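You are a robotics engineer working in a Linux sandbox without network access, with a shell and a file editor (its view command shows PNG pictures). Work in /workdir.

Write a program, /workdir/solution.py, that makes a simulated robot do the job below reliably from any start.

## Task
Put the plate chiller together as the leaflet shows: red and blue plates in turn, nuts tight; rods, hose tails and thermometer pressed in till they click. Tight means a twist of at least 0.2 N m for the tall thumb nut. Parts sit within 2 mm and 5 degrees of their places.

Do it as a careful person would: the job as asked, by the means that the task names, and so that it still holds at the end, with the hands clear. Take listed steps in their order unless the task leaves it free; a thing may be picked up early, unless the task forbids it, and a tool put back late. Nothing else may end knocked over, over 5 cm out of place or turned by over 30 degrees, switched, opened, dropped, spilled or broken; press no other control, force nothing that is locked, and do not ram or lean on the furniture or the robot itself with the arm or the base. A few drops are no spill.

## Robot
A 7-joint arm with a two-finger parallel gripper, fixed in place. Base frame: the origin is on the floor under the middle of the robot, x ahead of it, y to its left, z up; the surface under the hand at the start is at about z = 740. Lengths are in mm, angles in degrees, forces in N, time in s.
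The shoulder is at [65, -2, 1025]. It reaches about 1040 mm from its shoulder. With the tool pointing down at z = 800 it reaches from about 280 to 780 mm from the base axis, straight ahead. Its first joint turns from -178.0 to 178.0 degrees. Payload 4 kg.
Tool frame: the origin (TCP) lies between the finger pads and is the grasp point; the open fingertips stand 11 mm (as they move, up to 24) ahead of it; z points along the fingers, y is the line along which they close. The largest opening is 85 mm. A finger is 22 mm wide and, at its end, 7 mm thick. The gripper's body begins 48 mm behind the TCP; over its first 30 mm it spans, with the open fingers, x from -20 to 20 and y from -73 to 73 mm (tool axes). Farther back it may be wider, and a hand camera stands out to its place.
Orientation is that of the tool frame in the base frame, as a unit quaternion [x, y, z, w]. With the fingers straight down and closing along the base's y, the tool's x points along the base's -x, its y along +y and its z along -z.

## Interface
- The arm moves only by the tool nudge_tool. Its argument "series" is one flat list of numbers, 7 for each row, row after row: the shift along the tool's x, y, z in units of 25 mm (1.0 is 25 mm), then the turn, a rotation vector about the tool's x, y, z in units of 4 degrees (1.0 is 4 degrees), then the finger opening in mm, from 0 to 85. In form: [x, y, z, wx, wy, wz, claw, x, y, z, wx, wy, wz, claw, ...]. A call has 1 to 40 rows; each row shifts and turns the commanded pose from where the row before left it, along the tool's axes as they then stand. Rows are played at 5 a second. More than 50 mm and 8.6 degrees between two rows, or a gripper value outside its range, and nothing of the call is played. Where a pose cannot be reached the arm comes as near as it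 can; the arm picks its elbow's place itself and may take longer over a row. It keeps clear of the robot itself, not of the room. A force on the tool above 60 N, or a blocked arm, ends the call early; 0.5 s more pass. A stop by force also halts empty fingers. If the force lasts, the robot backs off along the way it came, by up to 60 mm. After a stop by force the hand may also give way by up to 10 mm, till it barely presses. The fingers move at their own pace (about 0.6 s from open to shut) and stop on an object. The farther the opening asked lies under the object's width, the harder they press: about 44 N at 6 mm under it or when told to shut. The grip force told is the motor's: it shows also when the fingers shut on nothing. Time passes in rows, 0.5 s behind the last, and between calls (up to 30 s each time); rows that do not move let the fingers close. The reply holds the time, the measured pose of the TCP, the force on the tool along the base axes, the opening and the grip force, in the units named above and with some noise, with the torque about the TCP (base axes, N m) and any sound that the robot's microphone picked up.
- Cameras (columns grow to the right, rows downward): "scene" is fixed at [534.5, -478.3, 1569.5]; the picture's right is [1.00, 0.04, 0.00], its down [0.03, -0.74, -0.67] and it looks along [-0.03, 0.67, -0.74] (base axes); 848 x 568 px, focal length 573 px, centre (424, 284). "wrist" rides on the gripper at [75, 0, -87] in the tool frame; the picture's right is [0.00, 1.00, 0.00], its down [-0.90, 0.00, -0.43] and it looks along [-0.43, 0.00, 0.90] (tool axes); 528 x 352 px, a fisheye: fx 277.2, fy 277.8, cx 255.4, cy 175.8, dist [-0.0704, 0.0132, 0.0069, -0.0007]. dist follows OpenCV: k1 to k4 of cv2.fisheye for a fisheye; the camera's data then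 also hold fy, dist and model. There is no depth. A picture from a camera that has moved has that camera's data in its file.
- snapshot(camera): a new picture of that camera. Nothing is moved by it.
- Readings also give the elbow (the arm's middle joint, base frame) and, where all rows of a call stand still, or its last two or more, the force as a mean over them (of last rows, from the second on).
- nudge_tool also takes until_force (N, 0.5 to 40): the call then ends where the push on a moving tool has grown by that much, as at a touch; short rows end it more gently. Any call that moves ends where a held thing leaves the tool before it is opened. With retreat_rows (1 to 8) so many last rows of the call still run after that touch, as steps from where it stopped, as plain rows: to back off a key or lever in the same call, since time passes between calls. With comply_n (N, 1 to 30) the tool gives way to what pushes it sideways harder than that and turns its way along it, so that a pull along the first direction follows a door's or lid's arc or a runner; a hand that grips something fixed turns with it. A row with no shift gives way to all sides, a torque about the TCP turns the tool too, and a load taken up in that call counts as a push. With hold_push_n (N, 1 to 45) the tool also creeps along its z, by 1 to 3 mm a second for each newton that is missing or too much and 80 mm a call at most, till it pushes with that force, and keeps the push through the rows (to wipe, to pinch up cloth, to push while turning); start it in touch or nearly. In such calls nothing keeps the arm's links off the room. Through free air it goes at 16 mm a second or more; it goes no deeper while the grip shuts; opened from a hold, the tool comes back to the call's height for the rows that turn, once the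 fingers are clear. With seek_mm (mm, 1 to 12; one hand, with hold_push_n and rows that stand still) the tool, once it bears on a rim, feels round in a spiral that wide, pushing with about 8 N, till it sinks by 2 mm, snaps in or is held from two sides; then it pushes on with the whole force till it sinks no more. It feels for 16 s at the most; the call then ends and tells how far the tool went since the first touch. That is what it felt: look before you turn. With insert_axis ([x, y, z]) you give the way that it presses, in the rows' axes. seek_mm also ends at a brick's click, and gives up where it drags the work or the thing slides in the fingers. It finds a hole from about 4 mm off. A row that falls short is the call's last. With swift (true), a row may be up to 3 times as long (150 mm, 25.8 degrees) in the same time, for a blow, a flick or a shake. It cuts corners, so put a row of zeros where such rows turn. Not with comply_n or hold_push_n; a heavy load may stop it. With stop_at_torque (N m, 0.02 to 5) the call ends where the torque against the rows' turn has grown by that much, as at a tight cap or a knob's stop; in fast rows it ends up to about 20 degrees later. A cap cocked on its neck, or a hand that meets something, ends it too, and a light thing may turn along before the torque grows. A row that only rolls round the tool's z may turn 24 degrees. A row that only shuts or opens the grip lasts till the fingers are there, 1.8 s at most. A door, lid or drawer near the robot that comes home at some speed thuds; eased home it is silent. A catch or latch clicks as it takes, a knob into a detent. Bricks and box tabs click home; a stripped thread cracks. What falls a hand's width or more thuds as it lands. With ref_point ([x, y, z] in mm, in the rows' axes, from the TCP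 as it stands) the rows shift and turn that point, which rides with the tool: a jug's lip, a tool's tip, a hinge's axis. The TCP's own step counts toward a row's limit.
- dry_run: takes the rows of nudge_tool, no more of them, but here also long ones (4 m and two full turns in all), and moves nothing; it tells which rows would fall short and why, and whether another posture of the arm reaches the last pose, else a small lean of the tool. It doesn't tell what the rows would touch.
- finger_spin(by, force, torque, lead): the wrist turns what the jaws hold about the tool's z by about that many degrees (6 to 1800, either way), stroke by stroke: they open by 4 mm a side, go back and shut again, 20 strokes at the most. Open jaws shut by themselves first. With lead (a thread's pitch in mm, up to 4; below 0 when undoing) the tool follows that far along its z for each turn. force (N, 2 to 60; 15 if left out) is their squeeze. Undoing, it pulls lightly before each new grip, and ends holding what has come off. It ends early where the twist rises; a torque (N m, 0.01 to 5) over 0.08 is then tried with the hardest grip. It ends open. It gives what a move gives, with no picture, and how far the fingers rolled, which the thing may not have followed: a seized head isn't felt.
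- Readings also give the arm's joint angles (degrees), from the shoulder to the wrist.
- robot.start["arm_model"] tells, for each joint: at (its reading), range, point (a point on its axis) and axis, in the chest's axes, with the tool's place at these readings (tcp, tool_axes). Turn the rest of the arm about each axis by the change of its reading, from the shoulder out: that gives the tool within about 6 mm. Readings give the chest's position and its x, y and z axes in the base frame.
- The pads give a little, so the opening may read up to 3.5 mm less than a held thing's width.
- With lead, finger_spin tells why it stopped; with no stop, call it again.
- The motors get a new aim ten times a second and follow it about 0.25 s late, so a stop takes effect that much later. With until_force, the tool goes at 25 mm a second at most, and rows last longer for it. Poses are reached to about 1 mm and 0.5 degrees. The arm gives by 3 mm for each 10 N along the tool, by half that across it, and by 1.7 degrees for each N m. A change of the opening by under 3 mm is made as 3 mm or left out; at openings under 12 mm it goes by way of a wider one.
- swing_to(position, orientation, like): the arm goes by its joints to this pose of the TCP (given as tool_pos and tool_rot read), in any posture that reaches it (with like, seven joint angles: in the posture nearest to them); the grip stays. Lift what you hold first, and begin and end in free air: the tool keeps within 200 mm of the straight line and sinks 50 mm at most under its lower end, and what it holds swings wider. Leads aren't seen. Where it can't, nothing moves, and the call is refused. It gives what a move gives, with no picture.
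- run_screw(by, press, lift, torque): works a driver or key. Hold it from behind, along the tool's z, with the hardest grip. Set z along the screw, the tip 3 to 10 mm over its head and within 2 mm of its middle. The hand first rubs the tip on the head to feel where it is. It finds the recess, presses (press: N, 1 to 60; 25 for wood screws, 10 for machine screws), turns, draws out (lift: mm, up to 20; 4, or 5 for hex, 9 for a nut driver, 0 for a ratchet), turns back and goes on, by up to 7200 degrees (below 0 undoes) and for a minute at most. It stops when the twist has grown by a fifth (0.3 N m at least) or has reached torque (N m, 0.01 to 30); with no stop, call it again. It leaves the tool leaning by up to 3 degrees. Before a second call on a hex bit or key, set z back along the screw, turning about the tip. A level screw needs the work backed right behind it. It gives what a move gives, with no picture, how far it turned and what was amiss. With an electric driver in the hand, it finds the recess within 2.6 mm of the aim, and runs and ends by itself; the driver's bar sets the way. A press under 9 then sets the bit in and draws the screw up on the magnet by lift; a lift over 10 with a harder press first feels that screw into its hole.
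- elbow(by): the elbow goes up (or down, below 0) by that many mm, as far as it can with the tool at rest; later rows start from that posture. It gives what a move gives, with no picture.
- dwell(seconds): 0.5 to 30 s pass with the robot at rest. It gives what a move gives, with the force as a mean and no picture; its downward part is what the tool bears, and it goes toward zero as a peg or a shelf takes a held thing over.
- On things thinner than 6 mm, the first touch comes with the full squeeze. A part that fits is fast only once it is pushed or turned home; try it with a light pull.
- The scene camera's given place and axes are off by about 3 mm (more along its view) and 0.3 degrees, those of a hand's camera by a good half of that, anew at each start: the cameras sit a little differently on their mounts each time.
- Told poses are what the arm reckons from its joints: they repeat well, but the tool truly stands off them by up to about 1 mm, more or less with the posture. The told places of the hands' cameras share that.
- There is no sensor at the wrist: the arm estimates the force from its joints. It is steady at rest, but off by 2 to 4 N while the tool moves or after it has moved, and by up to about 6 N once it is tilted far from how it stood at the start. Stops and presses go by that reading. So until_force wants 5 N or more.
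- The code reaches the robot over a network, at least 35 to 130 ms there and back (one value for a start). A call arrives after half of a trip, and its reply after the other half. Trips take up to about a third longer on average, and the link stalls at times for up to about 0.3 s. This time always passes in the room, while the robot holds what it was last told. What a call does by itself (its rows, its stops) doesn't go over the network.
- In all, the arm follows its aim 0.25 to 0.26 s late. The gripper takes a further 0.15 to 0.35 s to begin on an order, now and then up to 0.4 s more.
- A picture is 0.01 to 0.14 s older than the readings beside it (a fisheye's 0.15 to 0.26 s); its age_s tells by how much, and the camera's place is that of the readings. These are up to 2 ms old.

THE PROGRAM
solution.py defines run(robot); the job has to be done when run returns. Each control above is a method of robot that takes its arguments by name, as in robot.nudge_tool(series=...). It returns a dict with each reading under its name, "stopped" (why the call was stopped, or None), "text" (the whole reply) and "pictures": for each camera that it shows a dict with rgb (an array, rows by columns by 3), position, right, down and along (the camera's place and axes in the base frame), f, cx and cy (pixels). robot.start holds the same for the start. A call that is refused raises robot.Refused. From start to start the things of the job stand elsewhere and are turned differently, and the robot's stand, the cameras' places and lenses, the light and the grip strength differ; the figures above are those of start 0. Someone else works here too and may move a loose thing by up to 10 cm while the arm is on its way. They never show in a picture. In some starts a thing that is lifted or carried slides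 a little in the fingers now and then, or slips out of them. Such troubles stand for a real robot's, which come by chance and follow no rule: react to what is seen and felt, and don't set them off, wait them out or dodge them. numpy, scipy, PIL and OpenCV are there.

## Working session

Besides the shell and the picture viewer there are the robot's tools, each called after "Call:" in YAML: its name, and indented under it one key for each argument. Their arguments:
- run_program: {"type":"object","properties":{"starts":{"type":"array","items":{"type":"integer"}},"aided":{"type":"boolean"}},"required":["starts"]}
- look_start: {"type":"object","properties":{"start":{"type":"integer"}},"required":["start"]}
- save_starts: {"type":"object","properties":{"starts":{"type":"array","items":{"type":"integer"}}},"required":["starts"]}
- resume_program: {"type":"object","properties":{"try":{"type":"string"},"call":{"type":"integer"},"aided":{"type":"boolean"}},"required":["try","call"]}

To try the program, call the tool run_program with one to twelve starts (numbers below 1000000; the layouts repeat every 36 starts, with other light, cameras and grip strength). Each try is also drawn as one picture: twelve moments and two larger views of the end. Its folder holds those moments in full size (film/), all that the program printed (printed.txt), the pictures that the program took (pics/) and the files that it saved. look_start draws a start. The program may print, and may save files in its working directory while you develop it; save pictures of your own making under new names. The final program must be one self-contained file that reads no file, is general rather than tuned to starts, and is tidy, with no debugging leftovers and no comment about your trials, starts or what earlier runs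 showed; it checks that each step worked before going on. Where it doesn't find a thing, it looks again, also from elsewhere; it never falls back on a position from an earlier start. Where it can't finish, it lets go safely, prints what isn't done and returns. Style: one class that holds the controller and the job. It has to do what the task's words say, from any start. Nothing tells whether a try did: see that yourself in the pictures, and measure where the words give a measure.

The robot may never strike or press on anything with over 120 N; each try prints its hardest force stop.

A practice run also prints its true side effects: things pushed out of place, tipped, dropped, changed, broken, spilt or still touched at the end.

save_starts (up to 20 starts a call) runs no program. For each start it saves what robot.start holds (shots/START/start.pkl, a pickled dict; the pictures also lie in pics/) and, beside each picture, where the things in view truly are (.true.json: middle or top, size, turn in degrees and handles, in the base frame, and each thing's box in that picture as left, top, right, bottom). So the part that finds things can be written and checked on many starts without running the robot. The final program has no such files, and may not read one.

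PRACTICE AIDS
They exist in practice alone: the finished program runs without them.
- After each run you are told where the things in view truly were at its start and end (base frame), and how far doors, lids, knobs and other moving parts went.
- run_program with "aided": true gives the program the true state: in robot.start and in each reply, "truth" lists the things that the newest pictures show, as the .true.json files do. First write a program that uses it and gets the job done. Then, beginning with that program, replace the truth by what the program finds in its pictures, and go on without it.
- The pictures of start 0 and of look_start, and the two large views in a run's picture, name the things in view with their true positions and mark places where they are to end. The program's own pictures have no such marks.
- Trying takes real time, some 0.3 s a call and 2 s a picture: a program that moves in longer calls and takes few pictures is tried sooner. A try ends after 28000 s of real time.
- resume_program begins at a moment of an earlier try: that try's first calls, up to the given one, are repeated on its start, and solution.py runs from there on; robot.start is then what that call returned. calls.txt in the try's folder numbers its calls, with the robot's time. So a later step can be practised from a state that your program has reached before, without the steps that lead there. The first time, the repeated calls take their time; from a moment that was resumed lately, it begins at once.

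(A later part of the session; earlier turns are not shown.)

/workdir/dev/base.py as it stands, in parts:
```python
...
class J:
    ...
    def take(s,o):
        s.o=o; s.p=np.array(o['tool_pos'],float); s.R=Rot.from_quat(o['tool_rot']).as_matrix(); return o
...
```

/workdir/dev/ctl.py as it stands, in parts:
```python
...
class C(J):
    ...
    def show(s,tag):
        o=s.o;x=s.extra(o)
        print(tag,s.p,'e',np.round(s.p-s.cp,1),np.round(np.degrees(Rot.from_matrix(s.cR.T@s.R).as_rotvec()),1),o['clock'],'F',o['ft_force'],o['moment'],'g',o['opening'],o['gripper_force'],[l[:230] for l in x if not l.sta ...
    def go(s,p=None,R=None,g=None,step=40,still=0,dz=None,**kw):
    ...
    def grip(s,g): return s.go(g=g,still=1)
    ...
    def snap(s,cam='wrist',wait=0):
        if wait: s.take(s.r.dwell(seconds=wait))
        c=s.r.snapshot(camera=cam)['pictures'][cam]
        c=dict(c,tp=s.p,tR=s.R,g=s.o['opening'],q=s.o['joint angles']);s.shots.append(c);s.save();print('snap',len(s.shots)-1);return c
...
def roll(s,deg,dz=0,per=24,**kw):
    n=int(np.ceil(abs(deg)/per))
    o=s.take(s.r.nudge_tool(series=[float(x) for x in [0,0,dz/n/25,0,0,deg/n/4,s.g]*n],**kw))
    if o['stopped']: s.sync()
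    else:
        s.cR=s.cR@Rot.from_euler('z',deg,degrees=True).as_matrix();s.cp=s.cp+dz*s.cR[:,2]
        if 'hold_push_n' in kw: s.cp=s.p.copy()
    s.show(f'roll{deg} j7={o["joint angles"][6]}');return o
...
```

View /workdir/v/a.png

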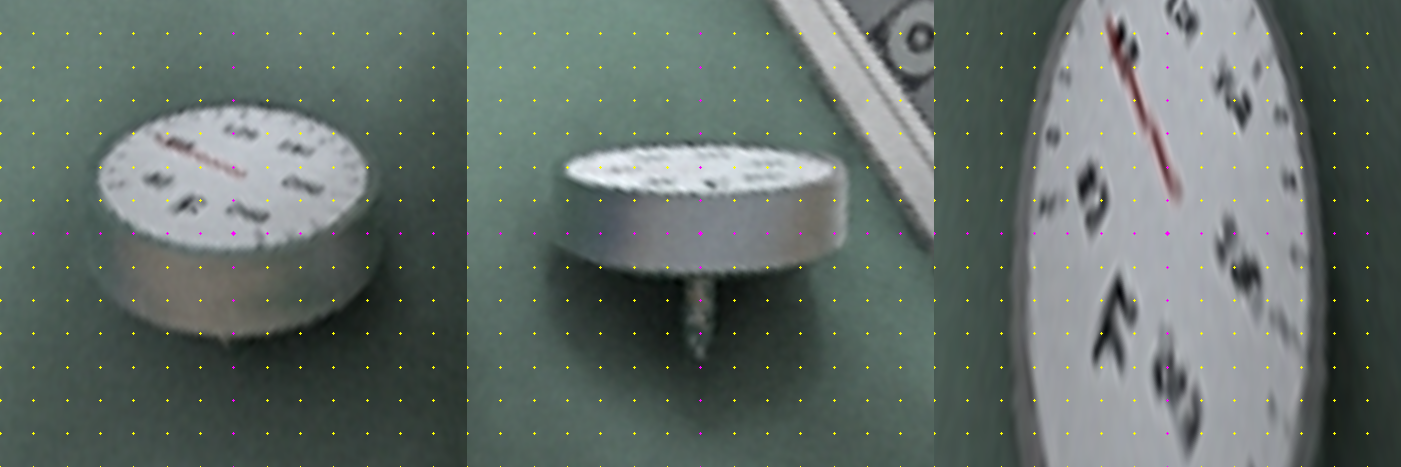

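View /workdir/v/b.png

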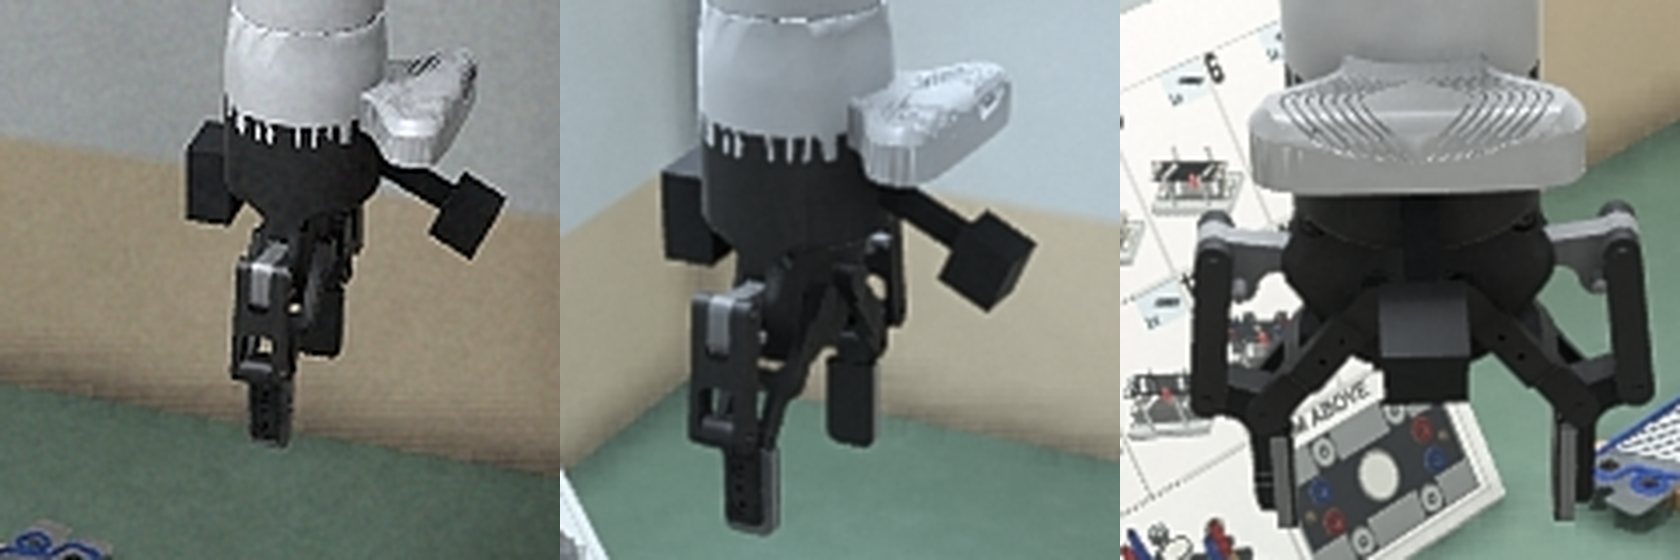

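```bash
cd /workdir; ls; echo; cat dev/base.py; echo ------; cat dev/ctl.py; echo ------; cat dev/cam.py; echo -----; cat solution.py; ls runs
```

```text
dev
geo.py
mont.py
pics
rect.py
runs
shots
solution.py
start0
v

import numpy as np, pickle
from scipy.spatial.transform import Rotation as Rot
def down(yaw, tilt=0, roll=0):
    c,s=np.cos(np.radians(yaw)),np.sin(np.radians(yaw))
    R=np.array([[c,s,0],[s,-c,0],[0,0,-1.]])
    return R@Rot.from_euler('y',tilt,degrees=True).as_matrix()@Rot.from_euler('x',roll,degrees=True).as_matrix()
class Kin:
    def __init__(s,start):
        m=start['arm_model'];ch=np.array(start['chest position'])
        s.at=np.array(m['at']);s.P=np.array(m['point'])+ch;s.A=np.array(m['axis']);s.A/=np.linalg.norm(s.A,axis=1)[:,None]
        s.t=np.array(m['tcp'])+ch;s.R=Rot.from_matrix(np.array(m['tool_axes']).T).as_matrix();s.rng=np.array(m['range'])
    def fk(s,q):
        R=np.eye(3);t=np.zeros(3);A=[];P=[]
        for i in range(7):
            A.append(R@s.A[i]);P.append(R@s.P[i]+t)
            r=Rot.from_rotvec(s.A[i]*np.radians(q[i]-s.at[i])).as_matrix()
            t=t+R@(s.P[i]-r@s.P[i]);R=R@r
        return R@s.t+t,R@s.R,np.array(A),np.array(P)
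    def ik(s,p,R):
        w=p-309.5*R[:,2];az=np.degrees(np.arctan2(w[1],w[0]-60));h=np.degrees(np.arctan2(R[1,0],R[0,0]))
        q=np.array([0,40,0,80,0,60,(h-az+180)%360-180.]);q[0]=az*s.A[0][2]
        for it in range(40):
            t,Q,A,P=s.fk(q)
            e=np.r_[p-t,300*Rot.from_matrix(R@Q.T).as_rotvec()]
            if np.linalg.norm(e)<.05: return q
            J=np.r_[np.cross(A,t-P).T,300*A.T];J[:,2]=0
            dq=np.degrees(J.T@np.linalg.solve(J@J.T+100*np.eye(6),e));q=q+dq/max(1,np.abs(dq).max()/20)
        return None
class J:
    def __init__(s,robot):
        s.r=robot; s.take(robot.start); s.g=85; s.shots=[]
        s.k=Kin(robot.start if 'arm_model' in robot.start else pickle.load(open('/workdir/shots/0/start.pkl','rb')))
    def take(s,o):
        s.o=o; s.p=np.array(o['tool_pos'],float); s.R=Rot.from_quat(o['tool_rot']).as_matrix(); return o
    def go(s,p,R=None,g=None,step=40,still=0,**kw):
        if g is not None: s.g=g
        if R is None: R=s.R
        p=np.array(p,float)
        w=Rot.from_matrix(s.R.T@R).as_rotvec()
        n=int(max(1,np.ceil(np.linalg.norm(p-s.p)/step),np.ceil(np.degrees(np.linalg.norm(w))/8)))
        rows=[];Rc=s.R
        for i in range(n):
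            rows+=list(Rc.T@(p-s.p)/n/25)+list(np.degrees(w)/n/4)+[s.g]
            Rc=Rc@Rot.from_rotvec(w/n).as_matrix()
        rows+=[0,0,0,0,0,0,s.g]*still
        o=s.take(s.r.nudge_tool(series=[float(x) for x in rows],**kw))
        print('go',np.round(p,1),'err',np.round(s.p-p,2),np.round(np.degrees(Rot.from_matrix(R.T@s.R).as_rotvec()),2),o['stopped'],o['clock'],'F',o['ft_force'],'g',o['opening'],o['gripper_force'],s.extra(o))
        return o
    def extra(s,o):
        return [l for l in o['text'].split('\n') if l.split(':')[0] not in ('clock','tool_pos','tool_rot','ft_force','moment','opening','gripper_force','joint angles','elbow',"joints allow a turn about the tool's z of",'chest position','chest axes')]
    def swing(s,p,R):
        p=np.array(p,float);q=s.k.ik(p,R)
        o=s.take(s.r.swing_to(position=[float(x) for x in p],orientation=[float(x) for x in Rot.from_matrix(R).as_quat()],like=[float(x) for x in q]))
        print('swing',np.round(p,1),'err',np.round(s.p-p,2),np.round(np.degrees(Rot.from_matrix(R.T@s.R).as_rotvec()),2),o['stopped'],o['clock'],np.round(q),o['joint angles'],s.extra(o))
    def snap(s,cam='wrist',wait=0.5):
        if wait: s.take(s.r.dwell(seconds=wait))
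        c=s.r.snapshot(camera=cam)['pictures'][cam]
        c=dict(c,tp=s.p,tR=s.R,g=s.o['opening'],q=s.o['joint angles']);s.shots.append(c)
        C=np.array([c['right'],c['down'],c['along']]).T
        print('snap',len(s.shots)-1,s.p,np.round(s.R.T@(c['position']-s.p),2),np.round((s.R.T@C)[:,2],4)); return c
    def lookpose(s,target,dist,yaw,tilt):
        R=down(yaw,tilt)
        cam=np.array([75,0,-87.]);ax=np.array([-0.43,0,0.903])
        return np.array(target)-R@(cam+dist*ax),R
    def save(s): pickle.dump(s.shots,open('shots.pkl','wb'))
    def hop(s,p,R,zs=900,g=None):
        p=np.array(p,float)
        if s.p[2]<zs: s.go([s.p[0],s.p[1],zs])
        s.swing([p[0],p[1],max(zs,p[2])],R)
        s.go(p,R,g,step=25,still=2)
    def rows(s,rows,**kw):
        o=s.take(s.r.nudge_tool(series=[float(x) for r in rows for x in r],**kw))
        print('rows',s.p,o['tool_rot'],o['stopped'],o['clock'],'F',o['ft_force'],o['moment'],'g',o['opening'],o['gripper_force'],s.extra(o));return o
------
from base import *
def tip(w): return 24.3-57.15+np.sqrt(57.15**2-(w/2-5.5)**2)
def fr(o,yaw):
    R=Rot.from_euler('z',yaw,degrees=True).as_matrix();return lambda x,y,z:np.array([o[0],o[1],0.])+R@np.array([x,y,z],float)
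class C(J):
    def __init__(s,robot,g=85):
        super().__init__(robot); s.sync(); s.g=g
    def sync(s): s.cp=s.p.copy(); s.cR=s.R.copy()
    def show(s,tag):
        o=s.o;x=s.extra(o)
        print(tag,s.p,'e',np.round(s.p-s.cp,1),np.round(np.degrees(Rot.from_matrix(s.cR.T@s.R).as_rotvec()),1),o['clock'],'F',o['ft_force'],o['moment'],'g',o['opening'],o['gripper_force'],[l[:230] for l in x if not l.startswith('mean')])
    def go(s,p=None,R=None,g=None,step=40,still=0,dz=None,**kw):
        if g is not None: s.g=g
        if R is None: R=s.cR
        if p is None: p=s.cp+[0,0,dz or 0]
        p=np.array(p,float)
        w=Rot.from_matrix(s.cR.T@R).as_rotvec()
        n=int(max(1,np.ceil(np.linalg.norm(p-s.cp)/step),np.ceil(np.degrees(np.linalg.norm(w))/8)))
        rows=[];Rc=s.cR
        for i in range(n):
            rows+=list(Rc.T@(p-s.cp)/n/25)+list(np.degrees(w)/n/4)+[s.g]
            Rc=Rc@Rot.from_rotvec(w/n).as_matrix()
        rows+=[0,0,0,0,0,0,s.g]*still
        o=s.take(s.r.nudge_tool(series=[float(x) for x in rows],**kw))
        if o['stopped']:
            d=p-s.cp;L=np.linalg.norm(d)
            s.cp=s.cp+d*((s.p-s.cp)@d)/L**2 if L>0 else s.p.copy()
        else: s.cp=p;s.cR=R
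        s.show('go')
        if 'hold_push_n' in kw or 'comply_n' in kw: s.cp=s.p.copy()
        return o
    def swing(s,p,R):
        p=np.array(p,float);q=s.k.ik(p,R)
        s.take(s.r.swing_to(position=[float(x) for x in p],orientation=[float(x) for x in Rot.from_matrix(R).as_quat()],like=[float(x) for x in q]))
        s.cp=p;s.cR=R;s.show('swing')
    def hop(s,p,R,zs=900,g=None):
        p=np.array(p,float)
        if s.cp[2]<zs: s.go([s.cp[0],s.cp[1],zs],step=20)
        s.swing([p[0],p[1],max(zs,p[2])],R)
        s.go(p,R,g,step=25,still=1)
    def grip(s,g): return s.go(g=g,still=1)
    def spin(s,**kw):
        o=s.take(s.r.finger_spin(**kw));s.show('spin');s.sync();s.g=o['opening'];return o
    def snap(s,cam='wrist',wait=0):
        if wait: s.take(s.r.dwell(seconds=wait))
        c=s.r.snapshot(camera=cam)['pictures'][cam]
        c=dict(c,tp=s.p,tR=s.R,g=s.o['opening'],q=s.o['joint angles']);s.shots.append(c);s.save();print('snap',len(s.shots)-1);return c
B=fr(fr([504,304],-47)(-.05,-.38,0),-47.29);BY=-47.29
P=fr(fr([339,243],-56)(.3,.2,0),-56.28);PY=-56.28
K=fr(fr([490,80],-44)(-.4,-.2,0),-43.55);KY=-43.55
def roll(s,deg,dz=0,per=24,**kw):
    n=int(np.ceil(abs(deg)/per))
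    o=s.take(s.r.nudge_tool(series=[float(x) for x in [0,0,dz/n/25,0,0,deg/n/4,s.g]*n],**kw))
    if o['stopped']: s.sync()
    else:
        s.cR=s.cR@Rot.from_euler('z',deg,degrees=True).as_matrix();s.cp=s.cp+dz*s.cR[:,2]
        if 'hold_push_n' in kw: s.cp=s.p.copy()
    s.show(f'roll{deg} j7={o["joint angles"][6]}');return o
C.roll=roll
------
import numpy as np, cv2, pickle
from scipy.spatial.transform import Rotation as Rot
a=np.radians(25.5)
M0=np.array([[0,1,0],[-np.cos(a),0,-np.sin(a)],[-np.sin(a),0,np.cos(a)]]).T
T0=np.array([75.05,0.2,-88.35])
class View:
    def __init__(s,c,cal=np.zeros(6)):
        s.c=c;s.rgb=c['rgb'];s.set(cal)
    def set(s,cal):
        c=s.c;s.p=c['tp']+c['tR']@(T0+cal[:3]);s.C=c['tR']@M0@Rot.from_rotvec(np.radians(cal[3:6])).as_matrix()
    def proj(s,P):
        d=(np.asarray(P,float)-s.p)@s.C;c=s.c;k=c['dist']
        r=np.hypot(d[...,0],d[...,1])+1e-9;t=np.arctan2(r,d[...,2]);t2=t*t
        m=t*(1+t2*(k[0]+t2*(k[1]+t2*(k[2]+t2*k[3]))))/r
        return np.stack([c['cx']+c['f']*m*d[...,0],c['cy']+c['fy']*m*d[...,1]],-1)
    def ray(s,uv):
        c=s.c;k=c['dist'];uv=np.asarray(uv,float)
        x=(uv[...,0]-c['cx'])/c['f'];y=(uv[...,1]-c['cy'])/c['fy'];rd=np.hypot(x,y)+1e-9;t=rd.copy()
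        for _ in range(8):
            t2=t*t;t=rd/(1+t2*(k[0]+t2*(k[1]+t2*(k[2]+t2*k[3]))))
        return np.stack([np.sin(t)*x/rd,np.sin(t)*y/rd,np.cos(t)],-1)@s.C.T
    def hit(s,uv,z):
        r=s.ray(uv);return s.p+r*((z-s.p[2])/r[...,2])[...,None]
    def plane(s,o,u,v,w,h,res):
        X,Y=np.meshgrid(np.arange(-w/2,w/2,res),np.arange(h/2,-h/2,-res))
        uv=s.proj(np.array(o)+X[...,None]*u+Y[...,None]*v).astype('f4')
        return cv2.remap(s.rgb,uv[...,0],uv[...,1],cv2.INTER_CUBIC)[...,::-1].copy()
    def ortho(s,o,yaw,w,h,res,grid=10):
        c,n=np.cos(np.radians(yaw)),np.sin(np.radians(yaw))
        im=s.plane(o,np.array([c,n,0]),np.array([-n,c,0]),w,h,res)
        if grid: ticks(im,w,h,res,grid)
        return im
def ticks(im,w,h,res,grid):
    for x in np.arange(-(w//2//grid)*grid,w/2,grid):
        for y in np.arange(-(h//2//grid)*grid,h/2,grid):
            cv2.circle(im,(int(round((x+w/2)/res)),int(round((h/2-y)/res))),2 if (x%50==0 and y%50==0) else 1,(0,255,255) if x*y else (255,0,255),-1)
def load(run,cal=np.zeros(6)): return [View(c,cal) for c in pickle.load(open(f'/workdir/runs/{run}/shots.pkl','rb'))]
-----
import sys; sys.path.insert(0,'/workdir/dev')
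from ctl import *
def run(robot):
    robot.start=dict(robot.dwell(seconds=0.5))
    j=C(robot,66)
    for i,(x,y,yaw,t) in enumerate([(260,475,-51,0),(723,-4,-46,0),(327,529,-51,0),(786,56,-46,10)],4):
        R=down(yaw,t);z=750+t*.1
        j.hop(np.array([x,y,z])-R[:,2]*tip(55),R,g=68,zs=870)
        j.grip(0)
        R=down(BY,t)
        j.hop(B(0,0,822)-R[:,2]*tip(55),R,zs=865)
        j.go(B(0,0,z+4.2*i)-R[:,2]*tip(55),step=5,until_force=6)
        j.grip(66)
    j.hop(P(0,0,742+tip(56)),down(PY),g=72,zs=865)
    j.grip(0)
    j.hop(B(0,0,830+tip(56)),down(BY),zs=865)
    j.go(B(0,0,785+tip(56)),step=4,until_force=12);j.snap()
    j.grip(70)
    j.hop([461,-15,754+tip(26)],down(0),g=45,zs=870)
    j.grip(0)
    j.hop(B(44,-42,828+14+tip(26)),down(30),zs=875)
    j.roll(-150)
    j.go(dz=-35,step=3,until_force=6);j.snap()
    for k in range(2):
        j.roll(140,hold_push_n=5,stop_at_torque=0.3);j.roll(140,hold_push_n=5,stop_at_torque=0.3)
        j.grip(34);j.roll(-280);j.grip(20)
    j.snap()
003_start0
004_start0
005_start0
006_start0
007_start0
008_start0
009_start0
```

View /workdir/start0/pics/000_scene.png

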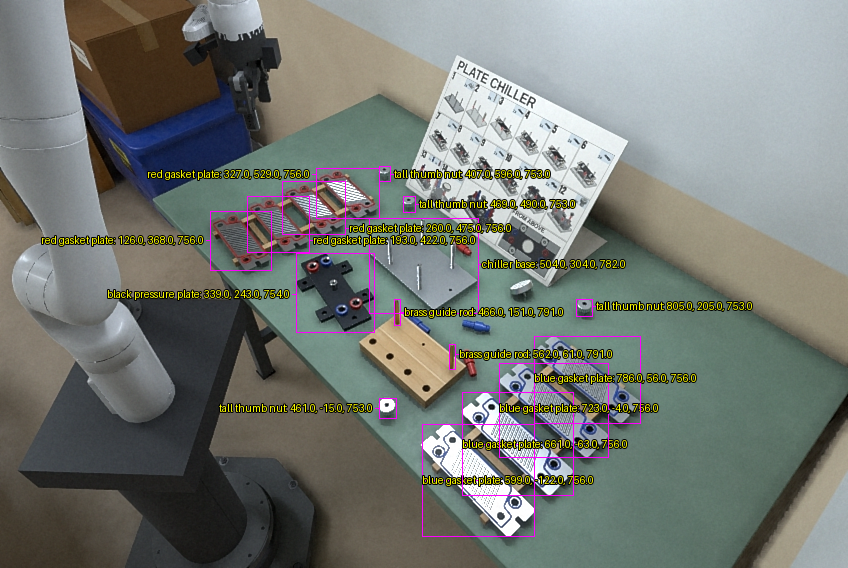

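```bash
cd /workdir; tail -30 runs/009_start0/printed.txt | cut -c1-330; tail -15 runs/009_start0/calls.txt | cut -c1-200
cat > solution.py <<'E'
import sys; sys.path.insert(0,'/workdir/dev')
from ctl import *
def run(robot):
    robot.start=dict(robot.dwell(seconds=0.5))
    j=C(robot,20)
    print(j.o['joint angles'],j.p)
    for k in range(7):
        room=j.o['joint angles'][6]+150
        o=j.roll(min(room,288),hold_push_n=4,stop_at_torque=0.25,per=24)
        j.take(robot.dwell(seconds=0.5)); j.show('dwell')
        if o['stopped']: break
        j.grip(34);j.roll(-288);j.grip(0)
    for k in range(8):
        j.roll(4,per=4);j.take(robot.dwell(seconds=0.5)); j.show('dwell')
        if abs(j.o['moment'][2])>0.6: break
    j.grip(34);j.take(robot.dwell(seconds=0.5)); j.show('dwell')
    j.go(dz=40)
    j.snap()
E
```

```text
swing [338.8 242.5 865.7] e [-0.5 -0.4  0.7] [ 0.3  0.1 -0.2] 245.7 F [-2.2, 2.1, -0.8] [-0.19, -0.29, -0.12] g 66.1 0.0 []
go [338.6 243.  761.4] e [-0.7  0.1 -0.3] [ 0.2  0.1 -0.2] 247.6 F [-2.7, -0.4, 0.8] [0.15, -0.3, -0.05] g 72.1 0.1 []
go [339.1 242.8 761.5] e [-0.2 -0.1 -0.2] [ 0.2  0.1 -0.2] 249.5 F [-0.4, 1.9, 0.6] [-0.06, 0.16, -0.07] g 56.0 44.1 []
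go [339.  242.8 864.9] e [-0.3 -0.1 -0.1] [ 0.1  0.1 -0.2] 251.4 F [-2.9, 0.6, -5.5] [-0.03, -0.45, -0.2] g 56.0 44.0 []
swing [504.  303.7 864.7] e [ 0.3 -0.1 -0.3] [0.  0.1 0.3] 253.7 F [-2.2, 0.8, -5.5] [-0.04, -0.24, -0.03] g 56.0 44.4 []
go [503.9 304.  849.6] e [ 0.2  0.2 -0.1] [-0.   0.3  0.3] 254.7 F [-2.2, -0.2, -2.5] [0.02, -0.26, -0.01] g 56.0 43.7 []
go [503.8 304.4 810.1] e [0.1 0.6 5.4] [0.  0.1 0.3] 257.8 F [-6.1, -1.8, 7.2] [0.06, -0.38, -0.03] g 56.0 43.7 []
snap 0
go [503.9 304.5 810.2] e [0.2 0.7 5.5] [0.  0.  0.3] 260.0 F [-2.9, 0.9, 0.2] [-0.11, -0.47, -0.06] g 70.3 0.0 []
go [503.3 303.4 869.7] e [-0.4 -0.4 -0.3] [ 0.1 -0.   0.3] 261.5 F [-1.7, 0.6, -0.2] [0.1, -0.23, -0.04] g 70.3 0.1 []
swing [461.5 -14.7 870.1] e [0.5 0.3 0.1] [0.2 0.2 0. ] 266.5 F [-2.1, 1.4, 0.2] [0.06, -0.19, 0.03] g 70.3 0.0 []
go [460.5 -15.1 777.6] e [-0.5 -0.1 -0.2] [0.1 0.  0. ] 268.2 F [-1.2, 0.6, 1.7] [0.03, -0.14, -0.15] g 45.5 0.1 []
go [460.5 -15.1 777.9] e [-0.5 -0.1  0.1] [0.1 0.  0. ] 269.6 F [-1.1, 0.5, 1.8] [0.03, -0.12, -0.16] g 25.2 44.2 []
go [460.5 -14.7 875.6] e [-0.5  0.3  0.6] [0.2 0.  0. ] 271.3 F [-1.4, 1.5, -0.4] [-0.1, -0.21, -0.1] g 25.2 44.0 []
swing [501.9 243.5 875.1] e [-0.8  0.5  0.1] [-0.1  0.2 -0. ] 273.6 F [-2.0, -0.1, -0.3] [0.1, -0.24, -0.1] g 25.2 44.0 []
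go [502.3 243.4 866. ] e [-0.4  0.4  0.2] [-0.1  0.2  0.1] 274.6 F [-2.0, -1.0, 0.4] [0.15, -0.23, -0.06] g 25.2 43.6 []
roll-150 j7=109.9 [501.6 243.5 865.8] e [-1.1  0.5 -0. ] [-0.1 -0.1  0.1] 278.1 F [-0.4, 2.1, -1.1] [-0.18, -0.13, -0.12] g 25.2 44.1 []
go [502.6 242.8 843.1] e [-0.1 -0.2  0. ] [ 0.  -0.1  0.2] 280.8 F [-2.1, -0.2, 0.2] [0.04, -0.36, 0.0] g 24.8 43.9 ["stopped in row 10: the force on the tool changed by as much as was asked; the commanded pose now lies on the row's line, as far along as the tool got"]
snap 1
roll140 j7=-9.9 [502.5 243.  842.6] e [0. 0. 0.] [-0.1  0.1  0.1] 285.3 F [-0.1, -1.9, 4.4] [0.06, 0.01, -0.1] g 24.8 43.6 []
roll140 j7=-122.9 [502.3 243.  841.9] e [0. 0. 0.] [0.1 0.2 0.2] 289.6 F [-0.5, -3.6, 4.8] [0.09, -0.27, -0.05] g 24.8 44.4 []
go [503.3 242.  842. ] e [ 1.  -1.   0.1] [ 0.1  0.2 -0.2] 292.4 F [-1.5, 0.0, 1.2] [0.13, -0.11, -0.05] g 33.9 0.1 []
roll-280 j7=102.7 [502.9 243.  840.4] e [ 0.6  0.  -1.5] [-0.1 -0.1 -0.2] 297.2 F [-2.8, -0.2, -0.2] [0.08, -0.46, -0.01] g 33.9 0.1 []
go [503.1 242.7 840. ] e [ 0.8 -0.3 -1.9] [-0.2 -0.1  0. ] 299.1 F [-2.8, -0.8, 0.0] [0.21, -0.45, -0.05] g 25.2 25.2 []
roll140 j7=-21.0 [502.8 242.8 838.8] e [0. 0. 0.] [0.1 0.1 0. ] 303.5 F [-2.9, -1.7, 5.6] [0.05, -0.07, -0.06] g 24.8 23.6 []
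roll140 j7=-134.0 [502.5 242.7 838.3] e [0. 0. 0.] [ 0.2 -0.  -0. ] 307.8 F [-4.2, -1.2, 2.2] [0.21, -0.35, -0.02] g 24.8 23.5 []
go [502.5 242.7 836.5] e [ 0.   0.  -1.8] [ 0.2 -0.  -0. ] 309.2 F [-2.6, -0.7, -0.4] [0.18, -0.24, -0.01] g 33.9 0.0 []
roll-280 j7=103.4 [502.5 242.7 836. ] e [ 0.   0.  -2.3] [ 0.2  0.1 -0.2] 314.2 F [0.0, 1.2, 1.0] [-0.12, 0.02, -0.07] g 33.9 0.0 []
go [502.6 242.7 836.9] e [ 0.1  0.  -1.4] [-0.   0.1 -0.1] 316.3 F [-0.4, 1.0, 0.5] [0.01, -0.05, -0.08] g 25.5 26.7 []
snap 2
164 274.6 s nudge_tool
165 278.1 s nudge_tool
166 280.8 s nudge_tool
167 281.0 s snapshot
168 285.3 s nudge_tool
169 289.6 s nudge_tool
170 292.4 s nudge_tool
171 297.2 s nudge_tool
172 299.1 s nudge_tool
173 303.5 s nudge_tool
174 307.8 s nudge_tool
175 309.2 s nudge_tool
176 314.2 s nudge_tool
177 316.3 s nudge_tool
178 316.5 s snapshot
```

Call:
resume_program:
  try: "009_start0"
  call: 177

```text
start 0: the program ran to its end; ended at 433 s after 48 calls; force stops 0; side effects: none; picture: runs/010_start0/film.png
truly, at the start (base frame, mm): chiller base middle [504.0, 304.0, 782.0], turned -47.0 degrees; red gasket plate middle [126.0, 368.0, 756.0], turned -51.0 degrees; red gasket plate middle [193.0, 422.0, 756.0], turned -51.0 degrees; red gasket plate middle [260.0, 475.0, 756.0], turned -51.0 degrees; red gasket plate middle [327.0, 529.0, 756.0], turned -51.0 degrees; blue gasket plate middle [599.0, -122.0, 756.0], turned -46.0 degrees; blue gasket plate middle [661.0, -63.0, 756.0], turned -46.0 degrees; blue gasket plate middle [723.0, -4.0, 756.0], turned -46.0 degrees; blue gasket plate middle [786.0, 56.0, 756.0], turned -46.0 degrees; black pressure plate middle [339.0, 243.0, 754.0], turned -56.0 degrees; brass guide rod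 middle [466.0, 151.0, 791.0], turned -44.0 degrees; brass guide rod middle [562.0, 61.0, 791.0], turned -44.0 degrees; tall thumb nut middle [407.0, 596.0, 753.0], turned 97.0 degrees; tall thumb nut middle [469.0, 490.0, 753.0], turned 19.0 degrees; tall thumb nut middle [461.0, -15.0, 753.0], turned 174.0 degrees; tall thumb nut middle [805.0, 205.0, 753.0], turned 76.0 degrees
truly, at the end (base frame, mm): chiller base middle [504.0, 304.0, 782.0], turned -47.0 degrees; red gasket plate middle [503.0, 304.0, 757.0], turned -47.0 degrees; red gasket plate middle [504.0, 304.0, 765.0], turned -47.0 degrees; red gasket plate middle [250.0, 459.0, 756.0], turned -41.0 degrees; red gasket plate middle [503.0, 304.0, 778.0], turned -48.0 degrees; blue gasket plate middle [505.0, 303.0, 761.0], turned -47.0 degrees; blue gasket plate middle [504.0, 304.0, 770.0], turned -47.0 degrees; blue gasket plate middle [504.0, 303.0, 774.0], turned -48.0 degrees; blue gasket plate middle [785.0, 54.0, 756.0], turned -47.0 degrees; black pressure plate middle [504.0, 305.0, 794.0], turned -47.0 degrees; brass guide rod middle [447.0, 366.0, 782.0], turned -47.0 degrees; brass guide rod middle [561.0, 242.0, 782.0], turned -44.0 degrees; tall thumb nut middle [407.0, 596.0, 753.0], turned 97.0 degrees; tall thumb nut middle [469.0, 490.0, 753.0], turned 19.0 degrees; tall thumb nut middle [503.0, 243.0, 811.0], turned -2.0 degrees; tall thumb nut middle [805.0, 205.0, 753.0], turned 76.0 degrees
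the commanded pose is now the measured one']
dwell [502.6 243.  822.8] e [0. 0. 0.] [-0.2  0.  -0.1] 412.9 F [-1.3, -1.3, 0.7] [0.15, -0.24, -0.13] g 24.5 44.1 []
roll4 j7=-7.0 [502.6 243.  822.8] e [0. 0. 0.] [-0.1 -0.1 -0.3] 413.7 F [-2.7, -0.2, 0.9] [0.09, -0.42, 0.12] g 24.5 43.8 []
dwell [502.6 243.  822.8] e [0. 0. 0.] [-0.1 -0.1 -0.3] 414.8 F [-2.9, -0.5, 0.9] [0.1, -0.44, 0.12] g 24.5 43.4 []
roll4 j7=-10.3 [502.6 243.  822.8] e [0. 0. 0.] [-0.1 -0.  -0.3] 415.6 F [-1.8, 0.1, 0.6] [-0.02, -0.32, 0.11] g 24.5 43.6 []
dwell [502.6 243.  822.8] e [0. 0. 0.] [-0.1 -0.  -0.3] 416.8 F [-2.1, 0.0, 0.7] [-0.02, -0.3, 0.11] g 24.5 43.5 []
roll4 j7=-13.6 [502.6 243.  822.8] e [0. 0. 0.] [-0.1 -0.  -0.4] 417.7 F [-2.2, -0.7, 0.1] [0.22, -0.29, 0.08] g 24.5 44.2 []
dwell [502.6 243.  822.8] e [0. 0. 0.] [-0.1 -0.  -0.4] 418.8 F [-2.3, -0.6, 0.1] [0.21, -0.31, 0.05] g 24.5 44.0 []
roll4 j7=-16.7 [502.6 243.  822.8] e [0. 0. 0.] [-0.1 -0.  -0.7] 419.6 F [-1.5, -2.0, -0.5] [0.32, -0.29, 0.12] g 24.5 44.0 []
dwell [502.6 243.  822.8] e [0. 0. 0.] [-0.1 -0.  -0.7] 420.8 F [-1.6, -1.8, -0.5] [0.32, -0.3, 0.1] g 24.5 43.8 []
roll4 j7=-19.9 [502.6 243.  822.7] e [ 0.   0.  -0.1] [-0.1 -0.  -0.7] 421.6 F [-1.4, 0.3, 0.2] [0.14, -0.09, 0.23] g 24.5 43.8 []
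dwell [502.6 243.  822.7] e [ 0.   0.  -0.1] [-0.1 -0.  -0.7] 422.8 F [-1.2, 0.0, 0.2] [0.13, -0.09, 0.22] g 24.5 43.6 []
roll4 j7=-23.1 [502.6 243.  822.7] e [ 0.   0.  -0.1] [ 0.   0.  -0.8] 423.6 F [-0.8, -0.5, 0.7] [0.1, -0.15, 0.3] g 24.5 43.2 []
dwell [502.6 243.  822.7] e [ 0.   0.  -0.1] [ 0.   0.  -0.8] 424.8 F [-1.1, -0.4, 0.6] [0.07, -0.14, 0.27] g 24.5 43.7 []
roll4 j7=-26.1 [502.6 243.  822.7] e [ 0.   0.  -0.1] [ 0.   0.  -1.1] 425.6 F [-2.8, 0.2, 2.1] [-0.03, -0.49, 0.5] g 24.8 43.8 []
dwell [502.6 243.  822.7] e [ 0.   0.  -0.1] [ 0.   0.  -1.1] 426.7 F [-2.7, 0.3, 2.1] [-0.03, -0.47, 0.51] g 24.8 44.1 []
roll4 j7=-29.4 [502.6 243.  822.6] e [ 0.   0.  -0.2] [ 0.  0. -1.] 427.6 F [-1.9, -1.2, 0.3] [0.29, -0.29, 0.48] g 25.2 43.9 []
dwell [502.6 243.  822.6] e [ 0.   0.  -0.2] [ 0.1  0.  -1. ] 428.7 F [-1.9, -1.1, 0.2] [0.31, -0.3, 0.44] g 25.2 43.9 []
go [502.7 243.  822.7] e [ 0.1  0.  -0.1] [0.1 0.  0. ] 430.6 F [-1.9, -0.5, 0.1] [0.16, -0.28, -0.1] g 33.9 0.0 []
dwell [502.6 243.  822.6] e [ 0.   0.  -0.2] [0.1 0.  0. ] 431.7 F [-1.9, -0.7, 0.1] [0.17, -0.27, -0.11] g 33.9 0.0 []
go [502.6 243.3 863. ] e [0.  0.3 0.2] [0.1 0.2 0.1] 432.6 F [-2.2, 1.1, 0.1] [-0.06, -0.33, -0.11] g 33.9 0.0 []
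snap 0
```

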